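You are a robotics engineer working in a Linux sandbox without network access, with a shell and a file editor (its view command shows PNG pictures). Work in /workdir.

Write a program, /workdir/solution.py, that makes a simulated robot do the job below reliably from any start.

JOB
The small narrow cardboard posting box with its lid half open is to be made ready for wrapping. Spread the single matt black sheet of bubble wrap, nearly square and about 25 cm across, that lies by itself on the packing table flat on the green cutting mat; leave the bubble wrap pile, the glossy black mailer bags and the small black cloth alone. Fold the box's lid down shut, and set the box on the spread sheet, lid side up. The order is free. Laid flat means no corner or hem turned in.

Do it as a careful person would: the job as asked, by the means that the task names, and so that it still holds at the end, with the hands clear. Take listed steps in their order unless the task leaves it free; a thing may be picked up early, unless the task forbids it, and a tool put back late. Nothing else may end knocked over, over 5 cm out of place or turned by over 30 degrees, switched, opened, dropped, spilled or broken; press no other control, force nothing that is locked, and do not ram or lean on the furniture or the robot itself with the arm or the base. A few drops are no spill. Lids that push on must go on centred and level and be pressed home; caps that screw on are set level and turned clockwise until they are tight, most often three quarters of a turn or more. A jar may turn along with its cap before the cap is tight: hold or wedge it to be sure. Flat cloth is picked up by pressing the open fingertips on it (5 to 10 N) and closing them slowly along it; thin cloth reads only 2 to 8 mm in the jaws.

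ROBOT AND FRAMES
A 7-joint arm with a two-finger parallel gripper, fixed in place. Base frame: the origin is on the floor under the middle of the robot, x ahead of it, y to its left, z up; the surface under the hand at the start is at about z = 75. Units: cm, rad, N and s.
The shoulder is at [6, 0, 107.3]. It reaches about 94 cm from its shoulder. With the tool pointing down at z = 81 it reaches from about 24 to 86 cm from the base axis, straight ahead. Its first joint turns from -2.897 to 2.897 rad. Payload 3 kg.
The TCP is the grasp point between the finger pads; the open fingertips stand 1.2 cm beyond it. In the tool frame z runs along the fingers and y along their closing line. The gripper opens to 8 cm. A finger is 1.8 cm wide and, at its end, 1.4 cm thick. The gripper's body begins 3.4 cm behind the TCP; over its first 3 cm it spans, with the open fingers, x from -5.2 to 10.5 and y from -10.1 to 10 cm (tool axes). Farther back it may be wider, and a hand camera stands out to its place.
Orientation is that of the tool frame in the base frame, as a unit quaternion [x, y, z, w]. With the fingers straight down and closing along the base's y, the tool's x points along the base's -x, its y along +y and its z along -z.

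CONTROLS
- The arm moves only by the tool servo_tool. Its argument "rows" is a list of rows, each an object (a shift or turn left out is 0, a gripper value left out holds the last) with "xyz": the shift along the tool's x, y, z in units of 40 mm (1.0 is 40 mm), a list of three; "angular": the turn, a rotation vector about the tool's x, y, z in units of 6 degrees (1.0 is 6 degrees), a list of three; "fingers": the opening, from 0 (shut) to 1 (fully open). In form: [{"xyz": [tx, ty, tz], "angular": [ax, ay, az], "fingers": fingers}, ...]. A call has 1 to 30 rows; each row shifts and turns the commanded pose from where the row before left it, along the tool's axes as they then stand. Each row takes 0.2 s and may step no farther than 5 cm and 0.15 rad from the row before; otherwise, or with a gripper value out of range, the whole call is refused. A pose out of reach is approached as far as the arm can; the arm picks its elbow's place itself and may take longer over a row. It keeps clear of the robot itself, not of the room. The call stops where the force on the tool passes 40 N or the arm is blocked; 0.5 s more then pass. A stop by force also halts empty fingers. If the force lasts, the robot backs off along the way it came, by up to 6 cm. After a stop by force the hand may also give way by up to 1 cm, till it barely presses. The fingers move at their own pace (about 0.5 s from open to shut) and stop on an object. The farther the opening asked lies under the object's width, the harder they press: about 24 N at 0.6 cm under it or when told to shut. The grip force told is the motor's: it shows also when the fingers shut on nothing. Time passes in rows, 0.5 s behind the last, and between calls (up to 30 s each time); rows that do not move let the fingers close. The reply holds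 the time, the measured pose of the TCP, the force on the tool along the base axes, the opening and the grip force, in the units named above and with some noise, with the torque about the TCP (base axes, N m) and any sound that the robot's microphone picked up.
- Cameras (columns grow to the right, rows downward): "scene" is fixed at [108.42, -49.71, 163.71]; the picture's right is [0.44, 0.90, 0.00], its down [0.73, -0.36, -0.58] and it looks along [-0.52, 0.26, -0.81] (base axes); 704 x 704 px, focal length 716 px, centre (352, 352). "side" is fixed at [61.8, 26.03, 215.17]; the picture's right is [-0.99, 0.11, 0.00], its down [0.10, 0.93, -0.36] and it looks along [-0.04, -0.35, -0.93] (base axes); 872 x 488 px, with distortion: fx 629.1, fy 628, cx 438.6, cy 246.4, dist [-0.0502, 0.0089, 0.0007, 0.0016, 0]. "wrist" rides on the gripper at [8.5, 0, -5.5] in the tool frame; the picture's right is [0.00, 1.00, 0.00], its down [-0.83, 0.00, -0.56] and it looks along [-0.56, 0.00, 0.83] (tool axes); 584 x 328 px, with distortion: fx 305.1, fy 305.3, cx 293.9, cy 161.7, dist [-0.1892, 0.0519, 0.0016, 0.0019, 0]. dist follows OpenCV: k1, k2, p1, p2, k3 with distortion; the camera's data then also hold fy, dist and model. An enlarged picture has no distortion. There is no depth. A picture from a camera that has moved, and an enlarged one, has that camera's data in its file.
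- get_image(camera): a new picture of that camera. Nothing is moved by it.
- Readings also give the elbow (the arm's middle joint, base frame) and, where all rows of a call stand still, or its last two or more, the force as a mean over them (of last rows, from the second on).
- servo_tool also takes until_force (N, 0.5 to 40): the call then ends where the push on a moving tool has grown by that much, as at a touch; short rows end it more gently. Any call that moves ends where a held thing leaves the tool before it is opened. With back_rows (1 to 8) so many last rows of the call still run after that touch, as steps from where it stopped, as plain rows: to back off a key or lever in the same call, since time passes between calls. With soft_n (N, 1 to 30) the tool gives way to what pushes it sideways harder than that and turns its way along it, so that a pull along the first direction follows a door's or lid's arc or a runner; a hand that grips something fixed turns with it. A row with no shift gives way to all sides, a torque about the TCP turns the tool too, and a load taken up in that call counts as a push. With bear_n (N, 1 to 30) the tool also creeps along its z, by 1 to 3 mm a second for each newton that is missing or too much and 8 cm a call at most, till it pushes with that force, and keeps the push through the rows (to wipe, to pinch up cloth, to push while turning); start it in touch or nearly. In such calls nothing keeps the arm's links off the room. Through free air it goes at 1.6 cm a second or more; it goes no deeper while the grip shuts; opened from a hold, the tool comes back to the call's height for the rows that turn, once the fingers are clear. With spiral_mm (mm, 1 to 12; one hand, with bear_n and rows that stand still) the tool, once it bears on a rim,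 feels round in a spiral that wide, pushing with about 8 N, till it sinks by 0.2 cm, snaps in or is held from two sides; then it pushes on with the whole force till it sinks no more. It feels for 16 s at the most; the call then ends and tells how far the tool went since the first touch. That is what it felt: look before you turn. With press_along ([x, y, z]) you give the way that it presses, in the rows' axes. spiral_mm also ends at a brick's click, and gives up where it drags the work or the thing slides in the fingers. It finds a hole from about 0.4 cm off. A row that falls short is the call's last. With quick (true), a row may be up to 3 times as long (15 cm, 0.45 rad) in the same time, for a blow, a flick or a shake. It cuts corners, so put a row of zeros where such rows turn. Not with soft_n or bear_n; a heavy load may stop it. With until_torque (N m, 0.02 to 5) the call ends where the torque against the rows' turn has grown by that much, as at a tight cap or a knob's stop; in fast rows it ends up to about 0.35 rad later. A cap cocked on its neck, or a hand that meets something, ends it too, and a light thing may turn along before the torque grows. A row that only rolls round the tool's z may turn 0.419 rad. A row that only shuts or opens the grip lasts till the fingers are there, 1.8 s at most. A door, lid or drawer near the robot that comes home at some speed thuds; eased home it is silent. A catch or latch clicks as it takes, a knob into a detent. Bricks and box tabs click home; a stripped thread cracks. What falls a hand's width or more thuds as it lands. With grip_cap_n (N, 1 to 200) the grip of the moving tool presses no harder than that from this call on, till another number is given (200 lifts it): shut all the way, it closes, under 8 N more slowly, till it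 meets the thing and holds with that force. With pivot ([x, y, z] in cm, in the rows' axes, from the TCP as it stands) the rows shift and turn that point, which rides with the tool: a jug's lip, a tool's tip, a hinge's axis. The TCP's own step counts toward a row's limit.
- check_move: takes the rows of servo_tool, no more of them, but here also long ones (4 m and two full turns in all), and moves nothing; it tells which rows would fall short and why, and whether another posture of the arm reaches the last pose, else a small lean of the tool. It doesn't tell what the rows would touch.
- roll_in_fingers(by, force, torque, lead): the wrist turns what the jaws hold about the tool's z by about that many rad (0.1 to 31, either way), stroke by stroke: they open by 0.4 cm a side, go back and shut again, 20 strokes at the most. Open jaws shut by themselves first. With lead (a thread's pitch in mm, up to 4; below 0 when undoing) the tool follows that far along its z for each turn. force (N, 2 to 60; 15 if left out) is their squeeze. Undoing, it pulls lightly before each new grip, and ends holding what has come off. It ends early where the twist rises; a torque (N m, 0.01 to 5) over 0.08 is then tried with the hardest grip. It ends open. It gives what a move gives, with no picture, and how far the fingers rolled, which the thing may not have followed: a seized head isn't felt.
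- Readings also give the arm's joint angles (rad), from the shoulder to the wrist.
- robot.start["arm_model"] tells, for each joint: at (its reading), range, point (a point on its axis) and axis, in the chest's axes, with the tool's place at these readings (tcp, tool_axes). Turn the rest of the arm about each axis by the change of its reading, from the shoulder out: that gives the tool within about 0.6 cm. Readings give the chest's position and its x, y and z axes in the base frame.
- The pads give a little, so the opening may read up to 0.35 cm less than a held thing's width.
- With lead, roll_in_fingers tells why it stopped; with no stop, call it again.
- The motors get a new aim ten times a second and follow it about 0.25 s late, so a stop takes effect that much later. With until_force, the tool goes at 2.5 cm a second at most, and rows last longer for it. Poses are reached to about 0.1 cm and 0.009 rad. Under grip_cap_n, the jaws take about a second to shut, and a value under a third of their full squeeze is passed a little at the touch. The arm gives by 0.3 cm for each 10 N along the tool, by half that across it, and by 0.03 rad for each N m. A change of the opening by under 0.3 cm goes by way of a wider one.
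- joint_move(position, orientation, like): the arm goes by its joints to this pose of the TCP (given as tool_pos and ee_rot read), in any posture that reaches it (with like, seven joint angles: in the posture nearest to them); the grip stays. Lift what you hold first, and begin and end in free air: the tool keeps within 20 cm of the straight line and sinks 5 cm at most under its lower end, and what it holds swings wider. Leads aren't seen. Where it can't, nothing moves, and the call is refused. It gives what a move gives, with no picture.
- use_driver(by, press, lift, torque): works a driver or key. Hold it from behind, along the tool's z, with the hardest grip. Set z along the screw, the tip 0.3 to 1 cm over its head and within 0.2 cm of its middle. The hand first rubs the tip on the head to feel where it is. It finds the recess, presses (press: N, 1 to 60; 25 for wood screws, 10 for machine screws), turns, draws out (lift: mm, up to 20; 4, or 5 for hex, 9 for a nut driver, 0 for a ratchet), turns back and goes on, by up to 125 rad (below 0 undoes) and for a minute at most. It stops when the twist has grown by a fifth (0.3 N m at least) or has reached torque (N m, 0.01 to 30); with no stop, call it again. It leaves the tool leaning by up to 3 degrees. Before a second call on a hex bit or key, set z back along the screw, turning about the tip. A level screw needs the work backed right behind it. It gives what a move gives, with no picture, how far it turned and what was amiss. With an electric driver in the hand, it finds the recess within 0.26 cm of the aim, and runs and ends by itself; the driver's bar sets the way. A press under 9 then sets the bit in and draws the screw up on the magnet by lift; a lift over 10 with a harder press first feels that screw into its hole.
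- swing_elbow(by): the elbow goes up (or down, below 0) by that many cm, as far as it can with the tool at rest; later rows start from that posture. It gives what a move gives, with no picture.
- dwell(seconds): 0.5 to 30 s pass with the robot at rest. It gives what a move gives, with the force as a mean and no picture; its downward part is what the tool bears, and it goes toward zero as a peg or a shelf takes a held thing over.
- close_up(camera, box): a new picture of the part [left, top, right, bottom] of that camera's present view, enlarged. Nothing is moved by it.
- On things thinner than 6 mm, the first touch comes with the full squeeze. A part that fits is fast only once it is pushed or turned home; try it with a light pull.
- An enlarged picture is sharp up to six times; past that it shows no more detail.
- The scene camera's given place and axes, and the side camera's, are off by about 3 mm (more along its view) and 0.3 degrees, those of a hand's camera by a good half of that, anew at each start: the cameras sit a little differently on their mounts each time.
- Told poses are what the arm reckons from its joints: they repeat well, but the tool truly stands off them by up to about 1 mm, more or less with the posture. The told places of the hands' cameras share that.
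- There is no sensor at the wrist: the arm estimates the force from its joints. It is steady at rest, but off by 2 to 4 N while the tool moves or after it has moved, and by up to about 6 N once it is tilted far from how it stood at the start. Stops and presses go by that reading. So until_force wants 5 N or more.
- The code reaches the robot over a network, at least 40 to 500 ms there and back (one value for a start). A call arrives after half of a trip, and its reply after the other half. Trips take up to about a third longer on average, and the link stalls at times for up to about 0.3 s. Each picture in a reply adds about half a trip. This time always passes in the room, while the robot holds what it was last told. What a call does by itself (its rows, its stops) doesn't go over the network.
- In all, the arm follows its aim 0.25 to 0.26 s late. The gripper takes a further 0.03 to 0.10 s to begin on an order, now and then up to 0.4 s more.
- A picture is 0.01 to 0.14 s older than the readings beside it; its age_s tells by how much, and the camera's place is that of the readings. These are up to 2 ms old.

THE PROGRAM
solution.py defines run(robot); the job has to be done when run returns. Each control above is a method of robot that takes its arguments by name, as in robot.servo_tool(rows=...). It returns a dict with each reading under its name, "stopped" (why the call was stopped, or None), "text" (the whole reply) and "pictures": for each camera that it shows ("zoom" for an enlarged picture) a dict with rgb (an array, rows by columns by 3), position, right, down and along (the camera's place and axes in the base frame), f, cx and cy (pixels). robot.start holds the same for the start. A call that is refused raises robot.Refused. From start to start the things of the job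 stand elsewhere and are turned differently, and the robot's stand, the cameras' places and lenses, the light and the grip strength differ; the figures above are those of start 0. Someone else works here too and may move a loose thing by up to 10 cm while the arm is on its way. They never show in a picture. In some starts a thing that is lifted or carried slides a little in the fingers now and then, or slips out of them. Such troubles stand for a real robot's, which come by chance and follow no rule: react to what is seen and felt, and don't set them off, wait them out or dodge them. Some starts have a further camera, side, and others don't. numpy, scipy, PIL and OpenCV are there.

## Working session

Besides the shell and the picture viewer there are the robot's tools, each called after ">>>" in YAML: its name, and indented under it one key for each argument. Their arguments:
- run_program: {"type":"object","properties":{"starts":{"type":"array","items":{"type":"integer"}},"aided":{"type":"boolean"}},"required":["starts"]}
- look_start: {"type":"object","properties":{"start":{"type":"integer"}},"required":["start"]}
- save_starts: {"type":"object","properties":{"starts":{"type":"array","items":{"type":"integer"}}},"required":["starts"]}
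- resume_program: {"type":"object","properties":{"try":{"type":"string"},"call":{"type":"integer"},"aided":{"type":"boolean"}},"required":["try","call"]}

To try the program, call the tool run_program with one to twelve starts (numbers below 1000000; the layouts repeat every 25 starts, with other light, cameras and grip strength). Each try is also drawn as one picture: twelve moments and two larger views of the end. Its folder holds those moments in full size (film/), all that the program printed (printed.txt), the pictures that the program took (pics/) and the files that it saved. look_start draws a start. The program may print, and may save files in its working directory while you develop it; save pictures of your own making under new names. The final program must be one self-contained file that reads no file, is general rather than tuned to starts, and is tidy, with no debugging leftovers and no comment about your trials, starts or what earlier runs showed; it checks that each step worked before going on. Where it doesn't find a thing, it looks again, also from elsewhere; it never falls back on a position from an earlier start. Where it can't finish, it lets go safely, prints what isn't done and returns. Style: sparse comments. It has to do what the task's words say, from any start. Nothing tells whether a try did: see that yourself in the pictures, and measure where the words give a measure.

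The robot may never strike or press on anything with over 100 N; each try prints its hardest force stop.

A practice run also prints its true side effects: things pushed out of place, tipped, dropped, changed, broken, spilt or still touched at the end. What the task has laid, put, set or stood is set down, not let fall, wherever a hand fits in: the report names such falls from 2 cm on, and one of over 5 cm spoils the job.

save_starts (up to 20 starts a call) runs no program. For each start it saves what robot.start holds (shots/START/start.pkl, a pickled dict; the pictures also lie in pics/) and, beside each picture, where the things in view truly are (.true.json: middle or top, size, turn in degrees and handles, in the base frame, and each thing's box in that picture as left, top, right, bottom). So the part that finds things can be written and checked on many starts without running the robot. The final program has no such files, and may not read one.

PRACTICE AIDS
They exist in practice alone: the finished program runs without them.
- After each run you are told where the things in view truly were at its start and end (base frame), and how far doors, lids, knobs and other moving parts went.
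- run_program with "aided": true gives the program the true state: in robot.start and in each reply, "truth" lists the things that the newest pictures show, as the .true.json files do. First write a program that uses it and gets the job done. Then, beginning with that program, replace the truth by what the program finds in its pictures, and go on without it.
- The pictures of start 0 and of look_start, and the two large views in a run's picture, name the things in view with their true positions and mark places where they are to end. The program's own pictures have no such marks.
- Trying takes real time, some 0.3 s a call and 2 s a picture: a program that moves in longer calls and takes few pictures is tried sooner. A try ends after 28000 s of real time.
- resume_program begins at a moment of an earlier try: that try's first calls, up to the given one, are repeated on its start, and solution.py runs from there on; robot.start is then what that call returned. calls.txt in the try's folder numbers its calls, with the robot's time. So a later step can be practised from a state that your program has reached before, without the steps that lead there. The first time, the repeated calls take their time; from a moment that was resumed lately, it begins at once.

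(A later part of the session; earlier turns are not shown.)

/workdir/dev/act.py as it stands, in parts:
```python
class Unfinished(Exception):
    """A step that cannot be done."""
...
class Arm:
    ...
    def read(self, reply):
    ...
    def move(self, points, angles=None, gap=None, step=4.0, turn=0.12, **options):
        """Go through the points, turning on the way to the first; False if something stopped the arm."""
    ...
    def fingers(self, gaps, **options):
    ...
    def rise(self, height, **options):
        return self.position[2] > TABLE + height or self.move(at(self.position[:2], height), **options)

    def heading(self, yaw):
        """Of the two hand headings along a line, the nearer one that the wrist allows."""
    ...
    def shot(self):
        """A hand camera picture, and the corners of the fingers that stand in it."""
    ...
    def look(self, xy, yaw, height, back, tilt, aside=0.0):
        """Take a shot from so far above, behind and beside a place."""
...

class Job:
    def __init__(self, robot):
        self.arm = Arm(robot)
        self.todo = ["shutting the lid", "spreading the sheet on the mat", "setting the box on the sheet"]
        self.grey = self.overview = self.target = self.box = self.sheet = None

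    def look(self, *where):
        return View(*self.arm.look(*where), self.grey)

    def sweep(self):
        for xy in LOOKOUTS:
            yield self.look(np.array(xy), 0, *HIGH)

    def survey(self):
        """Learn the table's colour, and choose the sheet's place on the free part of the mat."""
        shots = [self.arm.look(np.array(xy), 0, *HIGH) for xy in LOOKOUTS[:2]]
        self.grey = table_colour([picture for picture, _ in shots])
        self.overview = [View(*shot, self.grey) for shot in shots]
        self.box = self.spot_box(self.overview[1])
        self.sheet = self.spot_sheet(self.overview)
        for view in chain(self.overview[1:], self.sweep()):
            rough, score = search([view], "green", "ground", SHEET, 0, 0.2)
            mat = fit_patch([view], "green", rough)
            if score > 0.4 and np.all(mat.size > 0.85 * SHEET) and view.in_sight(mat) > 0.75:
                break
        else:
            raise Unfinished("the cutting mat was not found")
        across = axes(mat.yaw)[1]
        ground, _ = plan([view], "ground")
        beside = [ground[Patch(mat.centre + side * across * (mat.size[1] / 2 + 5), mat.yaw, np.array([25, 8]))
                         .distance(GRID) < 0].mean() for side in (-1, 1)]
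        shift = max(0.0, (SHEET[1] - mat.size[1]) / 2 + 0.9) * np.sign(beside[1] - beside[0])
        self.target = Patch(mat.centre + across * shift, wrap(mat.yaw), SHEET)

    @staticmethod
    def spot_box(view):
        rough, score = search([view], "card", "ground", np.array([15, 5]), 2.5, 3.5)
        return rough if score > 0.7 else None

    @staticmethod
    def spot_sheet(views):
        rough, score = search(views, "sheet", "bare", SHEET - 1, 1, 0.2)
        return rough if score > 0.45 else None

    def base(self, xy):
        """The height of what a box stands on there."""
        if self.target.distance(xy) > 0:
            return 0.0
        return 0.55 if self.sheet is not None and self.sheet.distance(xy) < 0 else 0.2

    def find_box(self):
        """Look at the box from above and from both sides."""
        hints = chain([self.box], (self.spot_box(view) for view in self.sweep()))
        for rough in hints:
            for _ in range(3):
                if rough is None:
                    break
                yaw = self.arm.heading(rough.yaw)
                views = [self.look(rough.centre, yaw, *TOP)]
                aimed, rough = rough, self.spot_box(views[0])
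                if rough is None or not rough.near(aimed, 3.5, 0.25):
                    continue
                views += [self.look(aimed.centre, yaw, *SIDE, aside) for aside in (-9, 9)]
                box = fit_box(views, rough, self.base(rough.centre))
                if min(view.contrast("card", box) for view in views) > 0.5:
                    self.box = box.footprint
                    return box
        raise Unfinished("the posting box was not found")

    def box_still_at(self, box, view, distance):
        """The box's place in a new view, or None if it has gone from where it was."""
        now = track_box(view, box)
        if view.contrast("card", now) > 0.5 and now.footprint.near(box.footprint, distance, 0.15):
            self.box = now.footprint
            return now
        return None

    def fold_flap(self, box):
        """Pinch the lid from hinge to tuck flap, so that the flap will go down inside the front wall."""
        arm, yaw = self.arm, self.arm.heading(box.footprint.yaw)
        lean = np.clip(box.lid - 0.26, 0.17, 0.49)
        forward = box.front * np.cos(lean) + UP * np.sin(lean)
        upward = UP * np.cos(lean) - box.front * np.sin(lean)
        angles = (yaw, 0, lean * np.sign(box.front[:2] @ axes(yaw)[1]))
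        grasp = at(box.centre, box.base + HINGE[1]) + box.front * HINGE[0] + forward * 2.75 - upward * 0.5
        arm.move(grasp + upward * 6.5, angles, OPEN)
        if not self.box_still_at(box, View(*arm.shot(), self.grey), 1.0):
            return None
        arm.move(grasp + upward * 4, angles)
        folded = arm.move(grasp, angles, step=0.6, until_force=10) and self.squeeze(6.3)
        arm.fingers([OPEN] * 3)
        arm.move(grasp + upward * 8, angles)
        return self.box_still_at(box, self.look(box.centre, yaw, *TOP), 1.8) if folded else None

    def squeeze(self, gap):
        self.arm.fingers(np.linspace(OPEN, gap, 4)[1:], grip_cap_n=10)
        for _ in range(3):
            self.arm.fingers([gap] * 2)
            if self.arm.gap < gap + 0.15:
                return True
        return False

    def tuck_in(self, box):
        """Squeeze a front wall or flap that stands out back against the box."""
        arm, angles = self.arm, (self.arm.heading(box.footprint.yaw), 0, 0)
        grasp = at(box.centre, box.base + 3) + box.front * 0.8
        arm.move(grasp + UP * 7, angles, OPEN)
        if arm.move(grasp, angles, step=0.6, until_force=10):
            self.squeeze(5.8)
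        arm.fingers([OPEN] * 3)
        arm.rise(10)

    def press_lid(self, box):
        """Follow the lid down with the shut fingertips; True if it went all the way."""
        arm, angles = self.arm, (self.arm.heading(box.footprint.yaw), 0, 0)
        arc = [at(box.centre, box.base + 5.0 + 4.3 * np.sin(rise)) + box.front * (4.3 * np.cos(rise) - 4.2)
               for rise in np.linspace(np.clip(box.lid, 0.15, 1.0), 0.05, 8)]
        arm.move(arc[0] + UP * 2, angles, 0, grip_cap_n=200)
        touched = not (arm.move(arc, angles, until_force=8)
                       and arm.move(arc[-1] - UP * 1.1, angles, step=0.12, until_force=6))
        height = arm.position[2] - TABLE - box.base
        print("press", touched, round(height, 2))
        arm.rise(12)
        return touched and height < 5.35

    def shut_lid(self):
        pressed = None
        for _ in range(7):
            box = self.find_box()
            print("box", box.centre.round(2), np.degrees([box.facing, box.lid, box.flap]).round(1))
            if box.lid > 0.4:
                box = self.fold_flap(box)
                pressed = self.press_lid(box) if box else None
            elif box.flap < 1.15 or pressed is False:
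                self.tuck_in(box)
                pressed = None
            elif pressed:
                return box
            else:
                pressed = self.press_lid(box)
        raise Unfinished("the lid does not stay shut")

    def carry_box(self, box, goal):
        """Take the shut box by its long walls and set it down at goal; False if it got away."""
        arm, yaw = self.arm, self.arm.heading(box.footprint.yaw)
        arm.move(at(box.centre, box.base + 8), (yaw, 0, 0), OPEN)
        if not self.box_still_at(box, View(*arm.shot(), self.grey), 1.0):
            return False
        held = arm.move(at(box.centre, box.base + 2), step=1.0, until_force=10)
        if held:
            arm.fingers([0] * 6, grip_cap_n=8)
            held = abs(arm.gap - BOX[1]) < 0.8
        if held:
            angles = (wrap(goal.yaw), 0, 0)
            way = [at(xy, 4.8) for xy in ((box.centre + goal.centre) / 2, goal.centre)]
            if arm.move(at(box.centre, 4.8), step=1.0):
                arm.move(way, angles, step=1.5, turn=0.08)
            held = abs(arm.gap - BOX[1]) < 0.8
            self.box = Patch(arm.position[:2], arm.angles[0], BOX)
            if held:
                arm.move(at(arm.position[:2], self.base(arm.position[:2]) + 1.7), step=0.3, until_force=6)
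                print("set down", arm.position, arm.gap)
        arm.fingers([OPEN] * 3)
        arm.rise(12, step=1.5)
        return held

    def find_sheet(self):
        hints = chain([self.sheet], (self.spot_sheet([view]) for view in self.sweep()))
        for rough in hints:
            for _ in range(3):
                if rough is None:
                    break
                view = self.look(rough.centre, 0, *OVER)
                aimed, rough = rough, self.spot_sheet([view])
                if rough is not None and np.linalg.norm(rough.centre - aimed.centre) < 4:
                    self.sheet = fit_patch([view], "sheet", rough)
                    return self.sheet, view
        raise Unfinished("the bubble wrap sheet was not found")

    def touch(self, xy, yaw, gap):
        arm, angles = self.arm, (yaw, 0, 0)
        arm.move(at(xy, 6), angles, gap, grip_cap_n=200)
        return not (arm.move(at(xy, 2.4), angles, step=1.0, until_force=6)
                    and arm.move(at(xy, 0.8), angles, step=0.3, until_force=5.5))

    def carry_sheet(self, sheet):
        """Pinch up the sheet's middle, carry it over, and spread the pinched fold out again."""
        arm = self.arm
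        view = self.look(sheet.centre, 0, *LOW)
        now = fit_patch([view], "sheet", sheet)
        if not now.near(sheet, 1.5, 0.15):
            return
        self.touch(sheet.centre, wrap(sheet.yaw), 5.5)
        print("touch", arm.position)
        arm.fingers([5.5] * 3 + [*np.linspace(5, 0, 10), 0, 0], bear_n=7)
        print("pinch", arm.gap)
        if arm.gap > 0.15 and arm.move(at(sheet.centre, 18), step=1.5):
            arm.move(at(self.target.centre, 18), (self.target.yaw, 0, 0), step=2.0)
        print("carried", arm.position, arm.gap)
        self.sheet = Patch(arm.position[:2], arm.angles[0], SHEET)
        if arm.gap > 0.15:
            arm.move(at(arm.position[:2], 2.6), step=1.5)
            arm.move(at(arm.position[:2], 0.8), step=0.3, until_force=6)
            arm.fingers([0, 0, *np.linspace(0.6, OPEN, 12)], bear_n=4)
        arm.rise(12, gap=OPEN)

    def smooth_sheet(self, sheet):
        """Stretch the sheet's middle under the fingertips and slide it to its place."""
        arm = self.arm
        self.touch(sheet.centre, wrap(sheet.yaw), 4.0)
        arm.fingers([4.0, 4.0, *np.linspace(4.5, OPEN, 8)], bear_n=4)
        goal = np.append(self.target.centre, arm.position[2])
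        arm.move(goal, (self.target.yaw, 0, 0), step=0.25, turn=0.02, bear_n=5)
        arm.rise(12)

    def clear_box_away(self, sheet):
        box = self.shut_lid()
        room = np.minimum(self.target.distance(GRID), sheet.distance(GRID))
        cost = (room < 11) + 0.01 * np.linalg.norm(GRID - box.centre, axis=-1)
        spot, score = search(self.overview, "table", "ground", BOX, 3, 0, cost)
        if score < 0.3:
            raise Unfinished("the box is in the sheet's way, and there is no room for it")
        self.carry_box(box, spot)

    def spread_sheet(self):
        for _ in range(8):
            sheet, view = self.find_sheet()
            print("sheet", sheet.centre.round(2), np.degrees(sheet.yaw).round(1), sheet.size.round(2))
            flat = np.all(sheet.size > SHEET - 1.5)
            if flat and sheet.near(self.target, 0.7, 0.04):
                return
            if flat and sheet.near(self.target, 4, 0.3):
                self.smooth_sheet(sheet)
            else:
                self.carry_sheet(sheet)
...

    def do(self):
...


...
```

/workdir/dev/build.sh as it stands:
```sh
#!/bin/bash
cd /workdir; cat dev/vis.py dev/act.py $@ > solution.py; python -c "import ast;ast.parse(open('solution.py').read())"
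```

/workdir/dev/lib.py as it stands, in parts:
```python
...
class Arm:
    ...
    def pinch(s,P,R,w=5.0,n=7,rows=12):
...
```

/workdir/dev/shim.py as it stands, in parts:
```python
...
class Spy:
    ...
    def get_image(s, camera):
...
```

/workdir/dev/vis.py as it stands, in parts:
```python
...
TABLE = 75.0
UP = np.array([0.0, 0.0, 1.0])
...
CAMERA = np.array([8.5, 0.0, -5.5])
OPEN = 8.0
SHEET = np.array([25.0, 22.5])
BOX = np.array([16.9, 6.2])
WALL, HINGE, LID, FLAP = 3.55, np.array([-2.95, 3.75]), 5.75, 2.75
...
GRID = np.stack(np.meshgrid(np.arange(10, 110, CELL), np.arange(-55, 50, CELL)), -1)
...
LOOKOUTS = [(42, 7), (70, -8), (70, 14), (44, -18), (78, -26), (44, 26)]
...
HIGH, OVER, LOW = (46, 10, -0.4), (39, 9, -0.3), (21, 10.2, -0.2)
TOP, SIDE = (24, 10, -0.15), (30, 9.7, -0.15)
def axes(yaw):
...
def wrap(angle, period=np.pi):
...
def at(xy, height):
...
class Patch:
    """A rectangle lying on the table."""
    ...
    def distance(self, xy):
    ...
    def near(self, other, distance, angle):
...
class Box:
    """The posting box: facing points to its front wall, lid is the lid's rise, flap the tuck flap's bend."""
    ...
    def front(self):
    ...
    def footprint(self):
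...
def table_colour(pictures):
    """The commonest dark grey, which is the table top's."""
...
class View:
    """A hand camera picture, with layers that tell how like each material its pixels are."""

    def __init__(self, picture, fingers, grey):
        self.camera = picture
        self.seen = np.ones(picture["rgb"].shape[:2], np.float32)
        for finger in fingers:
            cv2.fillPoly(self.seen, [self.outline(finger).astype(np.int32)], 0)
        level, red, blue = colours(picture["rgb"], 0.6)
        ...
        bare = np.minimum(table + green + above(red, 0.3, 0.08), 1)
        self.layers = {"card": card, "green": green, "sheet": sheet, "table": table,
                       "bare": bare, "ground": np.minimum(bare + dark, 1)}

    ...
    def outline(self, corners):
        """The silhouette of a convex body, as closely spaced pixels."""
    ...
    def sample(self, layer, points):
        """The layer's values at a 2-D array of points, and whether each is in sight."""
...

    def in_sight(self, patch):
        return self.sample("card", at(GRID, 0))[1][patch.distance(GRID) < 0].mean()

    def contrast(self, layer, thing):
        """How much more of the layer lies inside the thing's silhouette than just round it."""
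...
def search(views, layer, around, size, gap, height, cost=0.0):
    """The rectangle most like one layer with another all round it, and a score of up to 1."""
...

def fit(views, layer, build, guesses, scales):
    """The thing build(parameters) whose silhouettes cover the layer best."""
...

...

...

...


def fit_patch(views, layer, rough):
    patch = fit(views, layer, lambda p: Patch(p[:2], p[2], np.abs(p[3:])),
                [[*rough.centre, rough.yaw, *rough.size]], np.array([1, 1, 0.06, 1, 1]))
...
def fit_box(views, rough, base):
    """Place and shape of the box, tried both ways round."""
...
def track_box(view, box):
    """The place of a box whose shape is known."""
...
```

View /workdir/runs/015_start4/film.png

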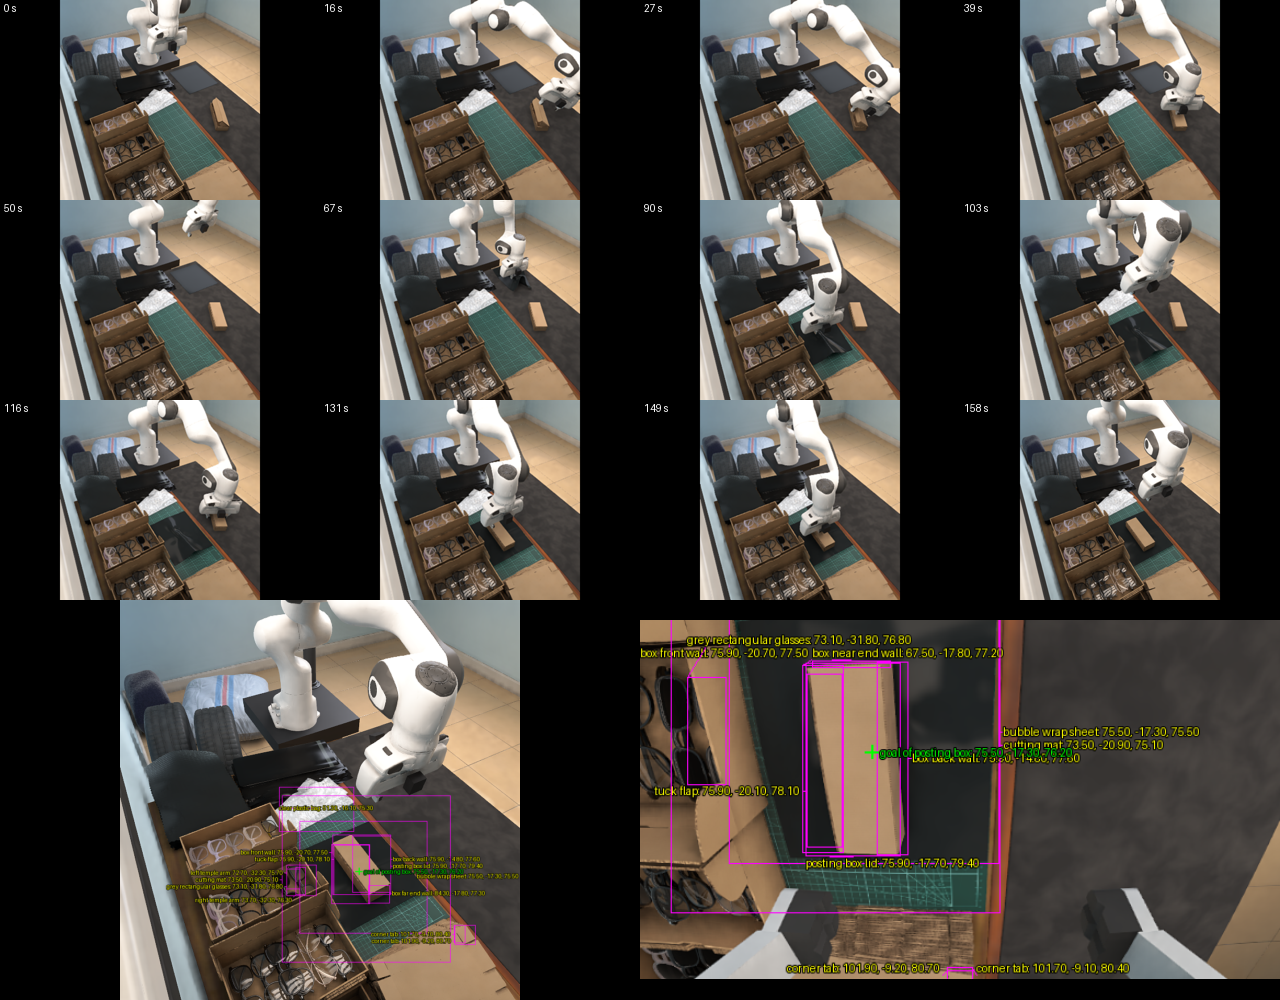

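```bash
cd /workdir && cat > dev/e11.py <<'EOF'


def run(robot):
    job = Job(robot); arm = job.arm
    def state(tag):
        o = robot.get_image(camera='wrist')
        t = [t for t in o['truth'] if t['name'] == 'bubble wrap sheet'][0]
        print(tag, t['centre'], t['own_corners'], t['top_z'], t['lies_open'])
    c = np.array([76.1, -17.1]); yaw = np.radians(-7)
    arm.look(c, 0, 20, 20, 0.25); state('start')
    for du in (8, -8):
        job.touch(c + axes(yaw)[0] * du, yaw, 3.5); print(arm.position)
        arm.fingers([3.5, 3.5, *np.linspace(4, OPEN, 8)], bear_n=4)
        arm.look(c, 0, 20, 20, 0.25); state('end %d' % du)
    job.touch(c, yaw, 3.5); print(arm.position)
    arm.fingers([3.5, 3.5, *np.linspace(4, OPEN, 8)], bear_n=4)
    arm.look(c, 0, 20, 20, 0.25); state('mid')
    job.touch(c, yaw, 0); print(arm.position)
    arm.look(c, 0, 20, 20, 0.25); state('mid shut')
EOF
dev/build.sh dev/e11.py; sed -n 48,53p runs/015_start4/calls.txt | cut -c1-150
```

```text
48 84.6 s servo_tool
49 85.5 s servo_tool
50 87.2 s servo_tool
51 87.3 s get_image
52 89.9 s servo_tool
53 92.0 s servo_tool
```

>>> resume_program:
  try: "015_start4"
  call: 51
  aided: true

```text
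start 4: the program ran to its end; ended at 140 s after 34 calls; force stops 0; side effects: none; picture: runs/016_start4/film.png
truly, at the start (base frame, cm): bubble wrap sheet middle [41.0, 16.0, 75.2], its own corners [[53.7, 27.0, 75.2], [28.7, 27.5, 75.2], [28.3, 5.0, 75.2], [53.3, 4.5, 75.2]], 100% lying open; cutting mat top [77.0, -17.0, 75.2], turned 180.0 degrees; posting box lid middle [76.6, 8.1, 80.7], turned to 45.6 degrees (shut 90.0, open 0.0); posting box middle [76.2, 7.3, 75.1], turned -119.0 degrees; clear plastic bag middle [48.5, -16.3, 75.8], its own corners [[50.9, -5.4, 75.9], [42.0, -7.3, 76.2], [46.2, -27.8, 75.3], [55.2, -25.9, 75.9]], 100% lying open; clear plastic bag middle [48.7, -16.6, 75.5], its own corners [[49.2, -5.4, 75.4], [40.8, -8.8, 76.4], [48.2, -28.2, 75.3], [56.7, -25.0, 75.9]], 100% lying open; clear plastic bag middle [51.3, -16.1, 75.3], its own corners [[54.8, -5.5, 75.5], [45.7, -6.4, 75.1], [47.8, -27.3, 75.1], [57.0, -26.4, 75.5]], 100% lying open; clear plastic bag middle [48.2, -20.1, 76.1], its own corners [[47.5, -9.0, 76.1], [39.5, -13.2, 76.5], [49.1, -31.7, 76.1], [57.2, -27.5, 76.2]], 100% lying open; black mailer pile middle [35.5, -16.0, 75.8], turned 173.0 degrees; black mailer bag middle [29.7, -16.0, 77.0], its own corners [[39.4, -1.9, 77.0], [25.2, 0.6, 77.1], [19.8, -30.9, 77.0], [34.0, -33.4, 77.1]], 100% lying open; black mailer bag middle [29.7, -15.6, 76.7], its own corners [[38.8, -1.0, 76.7], [24.4, 0.7, 76.7], [20.6, -31.0, 76.7], [34.9, -32.8, 76.8]], 100% lying open; brown rectangular glasses middle [55.8, -31.8, 76.8], turned -180.0 degrees; right temple arm middle [56.4, -32.3, 76.3], turned to 87.7 degrees (shut 88.0, open 0.0); left temple arm middle [55.4, -32.3, 75.7], turned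 to 85.0 degrees (shut 85.0, open 0.0); tuck flap middle [75.2, 5.6, 81.7], turned to 90.0 degrees (shut 0.0, open 105.0); lid ear middle [69.2, 11.0, 79.4], turned to 90.0 degrees (shut 0.0, open 90.0)
truly, at the end (base frame, cm): bubble wrap sheet middle [75.0, -17.6, 75.6], its own corners [[88.0, -7.2, 75.4], [63.1, -6.0, 75.4], [62.2, -28.4, 75.4], [87.2, -28.9, 75.4]], 100% lying open; cutting mat top [77.0, -17.0, 75.2], turned 180.0 degrees; posting box lid middle [75.8, 6.6, 78.7], turned to 90.0 degrees (shut 90.0, open 0.0); posting box middle [75.7, 6.5, 75.1], turned -119.0 degrees; cutting mat middle [73.5, -20.9, 75.1], turned 180.0 degrees; clear plastic bag middle [51.3, -16.1, 75.3], its own corners [[54.8, -5.5, 75.5], [45.7, -6.4, 75.1], [47.8, -27.3, 75.1], [57.0, -26.4, 75.5]], 100% lying open; grey rectangular glasses middle [73.1, -31.8, 76.8], turned -180.0 degrees; brown rectangular glasses middle [55.8, -31.8, 76.8], turned -180.0 degrees; right temple arm middle [73.7, -32.3, 76.3], turned to 87.6 degrees (shut 88.0, open 0.0); left temple arm middle [72.7, -32.3, 75.7], turned to 85.0 degrees (shut 85.0, open 0.0); clear plastic bag middle [48.5, -16.3, 75.8], its own corners [[50.9, -5.4, 75.9], [42.0, -7.3, 76.2], [46.2, -27.8, 75.3], [55.2, -25.9, 75.9]], 100% lying open; clear plastic bag middle [48.7, -16.6, 75.5], its own corners [[49.2, -5.4, 75.4], [40.8, -8.8, 76.4], [48.2, -28.2, 75.3], [56.7, -25.0, 75.9]], 100% lying open; clear plastic bag middle [48.2, -20.1, 76.1], its own corners [[47.5, -9.0, 76.1], [39.5, -13.2, 76.5], [49.1, -31.7, 76.1], [57.2, -27.5, 76.2]], 100% lying open; right temple arm middle [56.4, -32.3, 76.3], turned to 87.6 degrees (shut 88.0, open 0.0); left temple arm middle [55.4, -32.3, 75.7], turned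 to 85.0 degrees (shut 85.0, open 0.0); narrow black sunglasses middle [73.1, -36.0, 76.8], turned -180.0 degrees
truly, parts that move: posting box lid turns from 90 (shut) to 0 (open) degrees: 45.6 at the start, 45.6 to 90 on the way, 90 at the end; right temple arm turns from 88 (shut) to 0 (open) degrees: 87.7 at the start, 87.7 to 87.7 on the way, 87.7 at the end; left temple arm turns from 85 (shut) to 0 (open) degrees: 85 at the start, 85 to 85 on the way, 85 at the end; tuck flap turns from 0 (shut) to 105 (open) degrees: 90 at the start, 90 to 105 on the way, 105 at the end; lid ear turns from 0 (shut) to 90 (open) degrees: 90 at the start, 90 to 90 on the way, 90 at the end; lid ear turns from 0 (shut) to 90 (open) degrees: 90 at the start, 90 to 90 on the way, 90 at the end; box front wall turns from 0 (shut) to 90 (open) degrees: 90 at the start, 90 to 90 on the way, 90 at the end; lid ear turns from 0 (shut) to 90 (open) degrees: 90 at the start, 90 to 90 on the way, 90 at the end
start [76.1, -17.1, 75.8] [[90.0, -8.2, 75.5], [65.4, -4.5, 75.4], [62.5, -26.7, 75.4], [87.3, -29.2, 75.4]] 78.7 1.0
[ 84.05 -18.05  76.79]
end 8 [75.9, -17.0, 75.7] [[89.8, -7.9, 75.5], [65.1, -4.4, 75.4], [62.2, -26.7, 75.4], [87.1, -29.2, 75.4]] 78.3 1.0
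[ 68.19 -16.13  76.78]
end -8 [75.7, -17.8, 75.7] [[89.5, -8.5, 75.5], [64.8, -5.2, 75.4], [62.1, -27.5, 75.4], [87.0, -29.8, 75.4]] 78.3 1.0
[ 76.09 -17.14  76.79]
mid [75.2, -17.7, 75.7] [[88.3, -7.4, 75.4], [63.4, -5.9, 75.4], [62.3, -28.4, 75.4], [87.3, -29.1, 75.4]] 77.9 1.0
[ 76.11 -17.12  76.75]
mid shut [75.0, -17.6, 75.6] [[88.0, -7.2, 75.4], [63.1, -6.0, 75.4], [62.2, -28.4, 75.4], [87.2, -28.9, 75.4]] 77.8 1.0
```

```bash
cd /workdir && ls runs/016_start4/pics | head -20; python dev/mont.py pics/m.png 3 584 $(ls runs/016_start4/pics/*wrist.png | tail -10 | awk 'NR%2==0')
```

```text
064_wrist.json
064_wrist.png
067_wrist.json
067_wrist.png
068_wrist.json
068_wrist.png
077_wrist.json
077_wrist.png
078_wrist.json
078_wrist.png
087_wrist.json
087_wrist.png
088_wrist.json
088_wrist.png
096_wrist.json
096_wrist.png
097_wrist.json
097_wrist.png
104_wrist.json
104_wrist.png
```

View /workdir/pics/m.png

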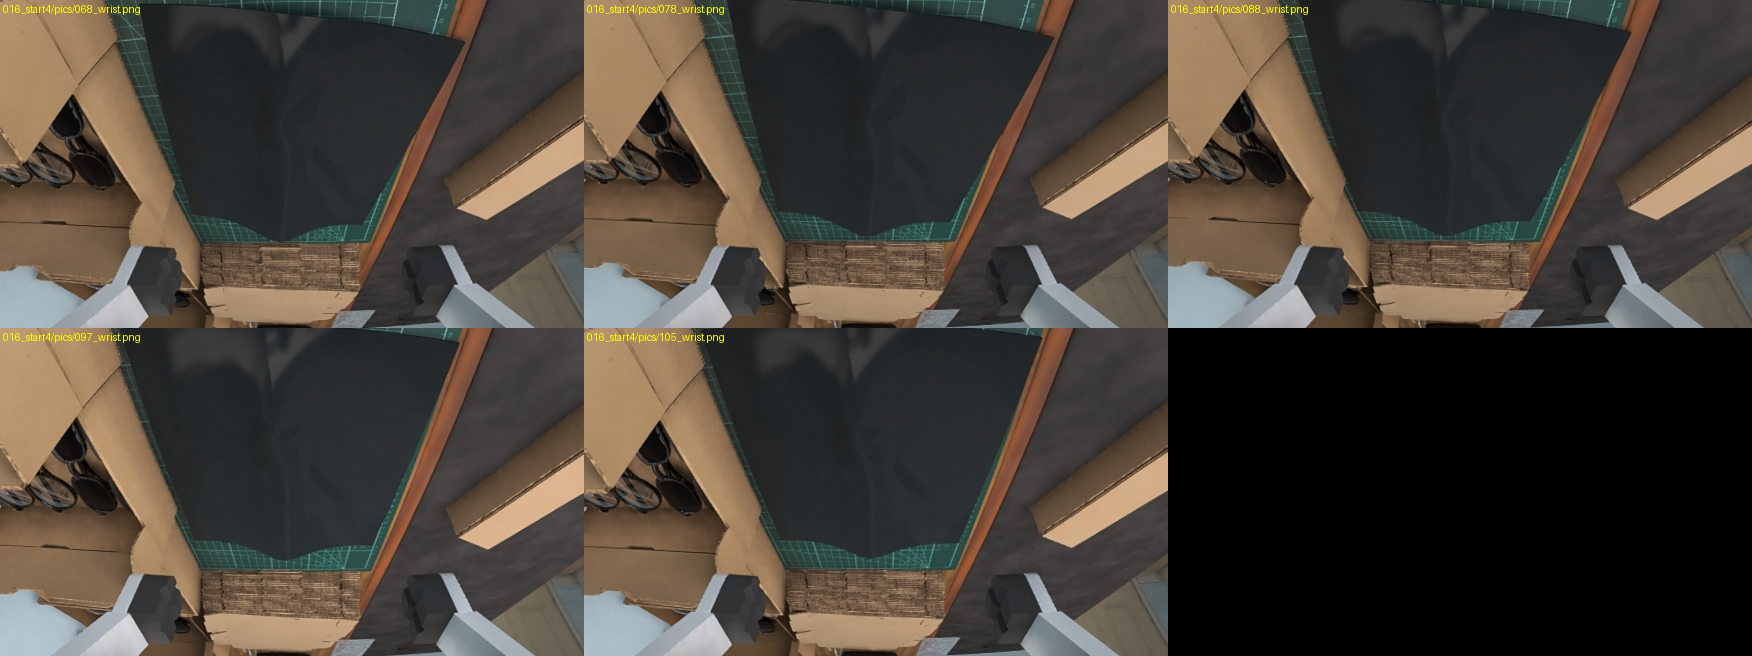

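```bash
cd /workdir
python - <<'EOF'
s=open('dev/act.py').read()
s=s.replace("return self.position[2] > TABLE + height or self.move(at(self.position[:2], height), **options)","""if self.position[2] < TABLE + height - 1:
            self.move(at(self.position[:2], height), **options)""")
i=s.index("class Job:")
s=s[:i]+'''class Job:
    def __init__(self, robot):
        self.arm = Arm(robot)
        self.lid_shut = self.sheet_spread = self.box_placed = False
        self.grey = self.overview = self.mat = self.target = self.box = self.sheet = None

    def look(self, *where, hiding=()):
        picture, fingers = self.arm.look(*where)
        return View(picture, [*fingers, *hiding], self.grey)

    def sweep(self):
        for xy in LOOKOUTS:
            yield self.look(np.array(xy), 0, *HIGH)

    def survey(self):
        """Learn the table's colour, and choose the sheet's place on the free part of the mat."""
        shots = [self.arm.look(np.array(xy), 0, *HIGH) for xy in LOOKOUTS[:2]]
        self.grey = table_colour([picture for picture, _ in shots])
        self.overview = [View(*shot, self.grey) for shot in shots]
        self.box, self.sheet = spot_box(self.overview[1]), spot_sheet(self.overview)
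        for view in chain(self.overview[1:], self.sweep()):
            rough, score = search([view], "green", "ground", SHEET, 0, 0.2)
            mat = fit_patch(view, "green", rough)
            if score > 0.4 and np.all(mat.size > 0.85 * SHEET) and view.mean("seen", mat) > 0.75:
                break
        else:
            raise Unfinished("the cutting mat was not found")
        across = axes(mat.yaw)[1]
        right, left = (view.mean("ground", Patch(mat.centre + side * across, mat.yaw, np.array([25, 8])))
                       for side in (-mat.size[1] / 2 - 5, mat.size[1] / 2 + 5))
        shift = max(0.0, (SHEET[1] - mat.size[1]) / 2 + 1.0) * np.sign(left - right)
        self.mat, self.target = mat, Patch(mat.centre + across * shift, wrap(mat.yaw), SHEET)

    def base(self, xy):
        """The height of what a box stands on there."""
        on_sheet = self.sheet is not None and self.sheet.distance(xy) < 0
        return 0.2 * (self.mat.distance(xy) < 0) + 0.35 * on_sheet

    def find_box(self):
        """Look at the box from above and from both sides."""
        for rough in chain([self.box], map(spot_box, self.sweep())):
            for _ in range(4):
                if rough is None:
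                    break
                yaw = self.arm.heading(rough.yaw)
                views = [self.look(rough.centre, yaw, *TOP)]
                aimed, rough = rough, spot_box(views[0])
                if rough is None or not rough.near(aimed, 3.5, 0.25):
                    continue
                views += [self.look(aimed.centre, yaw, *SIDE, aside) for aside in (-9, 9)]
                box = fit_box(views, rough, self.base(rough.centre))
                print("box", box.centre.round(2), np.degrees([box.facing, box.lid, box.flap]).round(1), [round(float(view.contrast("card", box)), 2) for view in views])
                if min(view.contrast("card", box) for view in views) > 0.5:
                    self.box = box.footprint
                    return box
        raise Unfinished("the posting box was not found")

    def still_there(self, box, view, distance):
        """The box's place in a new view, or None if it has gone from where it was."""
        now = track_box(view, box)
        print("track", (now.centre - box.centre).round(2), np.degrees(now.facing - box.facing).round(1), round(float(view.contrast("card", now)), 2))
        if view.contrast("card", now) > 0.5 and now.footprint.near(box.footprint, distance, 0.15):
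            self.box = now.footprint
            return now
        return None

    def squeeze(self, gap):
        self.arm.fingers(np.linspace(OPEN, gap, 4)[1:], grip_cap_n=10)
        for _ in range(4):
            self.arm.fingers([gap] * 2)
            if self.arm.gap < gap + 0.3:
                return True
        return False

    def fold_flap(self, box):
        """Pinch the lid from hinge to tuck flap, so that the flap will go down inside the front wall."""
        arm, yaw = self.arm, self.arm.heading(box.footprint.yaw)
        lean = np.clip(box.lid - 0.26, 0.17, 0.49)
        forward = box.front * np.cos(lean) + UP * np.sin(lean)
        upward = UP * np.cos(lean) - box.front * np.sin(lean)
        angles = (yaw, 0, lean * np.sign(box.front[:2] @ axes(yaw)[1]))
        grasp = at(box.centre, box.base + HINGE[1]) + box.front * HINGE[0] + forward * 2.75 - upward * 0.5
        arm.move(grasp + upward * 6.5, angles, OPEN)
        if not self.still_there(box, View(*arm.shot(), self.grey), 1.0):
            return None
        arm.move(grasp + upward * 4, angles)
        folded = arm.move(grasp, angles, step=0.6, until_force=10) and self.squeeze(6.1)
        arm.fingers([OPEN] * 3)
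        arm.move(grasp + upward * 8, angles)
        return self.still_there(box, self.look(box.centre, yaw, *TOP), 2.0) if folded else None

    def tuck_in(self, box):
        """Squeeze a front wall or flap that stands out back against the box."""
        arm, angles = self.arm, (self.arm.heading(box.footprint.yaw), 0, 0)
        grasp = at(box.centre, box.base + 3) + box.front * 0.8
        arm.move(grasp + UP * 7, angles, OPEN)
        if arm.move(grasp, angles, step=0.6, until_force=10):
            self.squeeze(5.8)
        arm.fingers([OPEN] * 3)
        arm.rise(12)

    def press_lid(self, box):
        """Follow the lid down with the shut fingertips; True if it went all the way."""
        arm, angles = self.arm, (self.arm.heading(box.footprint.yaw), 0, 0)
        arc = [at(box.centre, box.base + 5.0 + 4.3 * np.sin(rise)) + box.front * (4.3 * np.cos(rise) - 4.2)
               for rise in np.linspace(np.clip(box.lid, 0.15, 1.0), 0.05, 8)]
        arm.move(arc[0] + UP * 2, angles, 0, grip_cap_n=200)
        touched = not (arm.move(arc, angles, until_force=8)
                       and arm.move(arc[-1] - UP * 1.1, angles, step=0.12, until_force=6))
        height = arm.position[2] - TABLE - box.base
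        print("press", touched, round(height, 2))
        arm.rise(12)
        return touched and height < 5.35

    def shut_lid(self):
        self.lid_shut, pressed = False, None
        for _ in range(7):
            box = self.find_box()
            if box.lid > HALF_OPEN:
                box = self.fold_flap(box)
                pressed = self.press_lid(box) if box else None
            elif box.flap < TUCKED or pressed is False:
                self.tuck_in(box)
                pressed = None
            elif pressed:
                self.lid_shut = True
                return
            else:
                pressed = self.press_lid(box)

    def carry_box(self, box, goal):
        """Take the shut box by its long walls and set it down at goal; False if it got away."""
        arm, yaw = self.arm, self.arm.heading(box.footprint.yaw)
        arm.move(at(box.centre, box.base + 8), (yaw, 0, 0), OPEN)
        if not self.still_there(box, View(*arm.shot(), self.grey), 1.0):
            return False
        held = arm.move(at(box.centre, box.base + 2), step=1.0, until_force=10)
        if held:
            arm.fingers([0] * 6, grip_cap_n=8)
            held = abs(arm.gap - BOX[1]) < 0.8
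        if held:
            if arm.move(at(box.centre, 4.5), step=1.0):
                way = [at((box.centre + goal.centre) / 2, 5.0), at(goal.centre, 5.5)]
                arm.move(way, (wrap(goal.yaw), 0, 0), step=1.5, turn=0.08)
            self.box = Patch(arm.position[:2], arm.angles[0], BOX)
            if arm.gap > BOX[1] - 1:
                arm.move(at(self.box.centre, self.base(self.box.centre) + 1.5), step=0.3, until_force=6)
            held = abs(arm.gap - BOX[1]) < 0.8
            print("set down", arm.position, arm.gap)
        arm.fingers([OPEN] * 3)
        arm.rise(12, step=1.5)
        return held

    def place_box(self):
        """Set the box along the sheet's middle, where it also holds down the crease of the pinch."""
        set_down = False
        for _ in range(6):
            box = self.find_box()
            if box.lid > HALF_OPEN or box.flap < TUCKED:
                self.shut_lid()
                box = self.find_box()
            if set_down and box.footprint.near(self.sheet, 2.0, 0.25):
                return
            set_down = self.carry_box(box, self.sheet)

    def clear_box_away(self):
        box = self.find_box()
        room = np.minimum(self.target.distance(GRID), self.sheet.distance(GRID))
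        cost = (room < 11) + 0.01 * np.linalg.norm(GRID - box.centre, axis=-1)
        spot, score = search(self.overview, "table", "ground", BOX, 3, 0, cost)
        print("park", spot, score)
        if score < 0.3:
            raise Unfinished("the box is in the sheet's way, and there is no room for it")
        self.carry_box(box, spot)
        self.find_box()

    def box_in_way(self):
        corners = self.box.corners()[:, :2]
        edge = np.linspace(corners, np.roll(corners, 1, 0), 10)
        return min(self.target.distance(edge).min(), self.sheet.distance(edge).min()) < 0.4

    def find_sheet(self):
        """Look at the sheet from above; True if it lies open with all four corners out."""
        hiding = [Box(self.box.centre, self.box.yaw + np.pi / 2, 0, np.pi / 2, 0.5).corners()]
        for rough in chain([self.sheet], (spot_sheet([view]) for view in self.sweep())):
            for _ in range(3):
                if rough is None:
                    break
                view = self.look(rough.centre, 0, *OVER, hiding=hiding)
                aimed, rough = rough, spot_sheet([view])
                if rough is not None and np.linalg.norm(rough.centre - aimed.centre) < 4:
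                    sheet = self.sheet = fit_patch(view, "sheet", rough)
                    corners = Patch(sheet.centre, sheet.yaw, sheet.size - 3).corners()[:, :2]
                    filled = [view.mean("dark", Patch(xy, sheet.yaw, np.array([2, 2]))) for xy in corners]
                    print("sheet", sheet.centre.round(2), np.degrees(sheet.yaw).round(1), sheet.size.round(2), np.round(filled, 2))
                    return min(filled) > 0.6 and np.all(np.abs(sheet.size - SHEET) < 1.8)
        raise Unfinished("the bubble wrap sheet was not found")

    def touch(self, xy, yaw, gap):
        """Lower the fingertips on to the sheet; False if they meet something else first."""
        arm, angles = self.arm, (yaw, 0, 0)
        arm.move(at(xy, 7), angles, gap, step=2.5, grip_cap_n=200)
        if arm.move(at(xy, 2.6), angles, step=1.0, until_force=8):
            arm.move(at(xy, 0.8), angles, step=0.3, until_force=5.5)
        return arm.position[2] < TABLE + 3

    def carry_sheet(self):
        """Pinch up the sheet's middle, carry it over, and let it open out on the mat."""
        arm, sheet = self.arm, self.sheet
        view = self.look(sheet.centre, 0, *LOW)
        if not fit_patch(view, "sheet", sheet).near(sheet, 1.5, 0.15):
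            return
        if self.touch(sheet.centre, wrap(sheet.yaw), 5.5):
            arm.fingers([5.5] * 3 + [*np.linspace(5, 0, 10), 0, 0], bear_n=7)
            print("pinch", arm.position, arm.gap)
            for place in (self.target, sheet):
                if arm.gap < PINCHED or not arm.move(at(arm.position[:2], 18), step=1.5):
                    break
                arm.move(at(place.centre, 18), (wrap(place.yaw), 0, 0), step=2.0)
                print("carried", arm.position, arm.gap)
                self.sheet = Patch(arm.position[:2], arm.angles[0], SHEET)
                if arm.gap < PINCHED or self.touch(place.centre, wrap(place.yaw), None):
                    break
            if arm.position[2] < TABLE + 3:
                arm.fingers([0, 0, *np.linspace(0.6, OPEN, 12)], bear_n=4)
        arm.fingers([OPEN] * 2)
        arm.rise(12)

    def slide_sheet(self):
        """Move the sheet the last bit under the spread fingertips."""
        arm = self.arm
        if self.touch(self.sheet.centre, wrap(self.sheet.yaw), OPEN):
            arm.fingers([OPEN] * 2, bear_n=5)
            arm.move(np.append(self.target.centre, arm.position[2]), (self.target.yaw, 0, 0),
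                     step=0.25, turn=0.02, bear_n=5)
        arm.rise(12)

    def spread_sheet(self):
        slack = 1
        for _ in range(10):
            flat = self.find_sheet()
            if flat and self.sheet.near(self.target, 0.7 * slack, 0.04 * slack):
                self.sheet_spread = True
                return
            if self.box_in_way():
                self.clear_box_away()
            elif flat and self.sheet.near(self.target, 4, 0.3):
                self.slide_sheet()
                slack += 0.4
            else:
                self.carry_sheet()
        raise Unfinished("the sheet does not lie flat in its place")

    def do(self):
        self.survey()
        print("target", self.target)
        self.shut_lid()
        for _ in range(3):
            if not self.sheet_spread:
                self.spread_sheet()
            if not self.box_placed:
                self.place_box()
            self.shut_lid()
            self.sheet_spread = self.find_sheet() and self.sheet.near(self.target, 2.5, 0.15)
            self.box_placed = self.sheet_spread and self.box.near(self.sheet, 3.0, 0.4)
            if self.box_placed:
                return

    def let_go(self):
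        arm = self.arm
        if PINCHED < arm.gap < OPEN - 1:
            arm.move(at(arm.position[:2], 1.0), step=0.5, until_force=6)
        arm.fingers([OPEN] * 3)
        arm.rise(20)


def run(robot):
    job = Job(robot)
    try:
        job.do()
    except (Unfinished, robot.Refused) as reason:
        print("Stopped:", reason)
        job.let_go()
    for done, what in ((job.lid_shut, "the lid is not shut"),
                       (job.sheet_spread, "the sheet is not spread on the mat"),
                       (job.box_placed, "the box is not on the sheet")):
        if not done:
            print("Not done:", what)
'''
open('dev/act.py','w').write(s)
s=open('dev/vis.py').read()
s=s.replace('''    def in_sight(self, patch):
        return self.sample("card", at(GRID, 0))[1][patch.distance(GRID) < 0].mean()
''','''    def mean(self, layer, patch):
        spots = np.stack(np.meshgrid(*np.linspace(-patch.size / 2, patch.size / 2, 20).T), -1)
        return self.sample(layer, at(patch.centre + spots @ axes(patch.yaw), 0.2))[0].mean()
''')
s=s.replace('''"sheet": sheet, "table": table,
                       "bare": bare,''','''"dark": dark, "sheet": sheet, "table": table,
                       "seen": self.seen, "bare": bare,''')
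s=s.replace("def fit_patch(views, layer, rough):\n    patch = fit(views,","def fit_patch(view, layer, rough):\n    patch = fit([view],")
s=s.replace('''def fit(views,''','''def spot_box(view):
    rough, score = search([view], "card", "ground", np.array([15, 5]), 2.5, 3.5)
    return rough if score > 0.7 else None


def spot_sheet(views):
    rough, score = search(views, "sheet", "bare", SHEET - 1, 1, 0.2)
    return rough if score > 0.45 else None


def fit(views,''')
s=s.replace("OPEN = 8.0\n","OPEN, PINCHED = 8.0, 0.15\nHALF_OPEN, TUCKED = 0.4, 1.15\n")
s=s.replace("def __init__(self, picture, fingers, grey):","def __init__(self, picture, hiding, grey):").replace("for finger in fingers:\n            cv2.fillPoly(self.seen, [self.outline(finger)","for body in hiding:\n            cv2.fillPoly(self.seen, [self.outline(body)")
open('dev/vis.py','w').write(s)
EOF
dev/build.sh dev/shim.py
```

```text
(no output)
```

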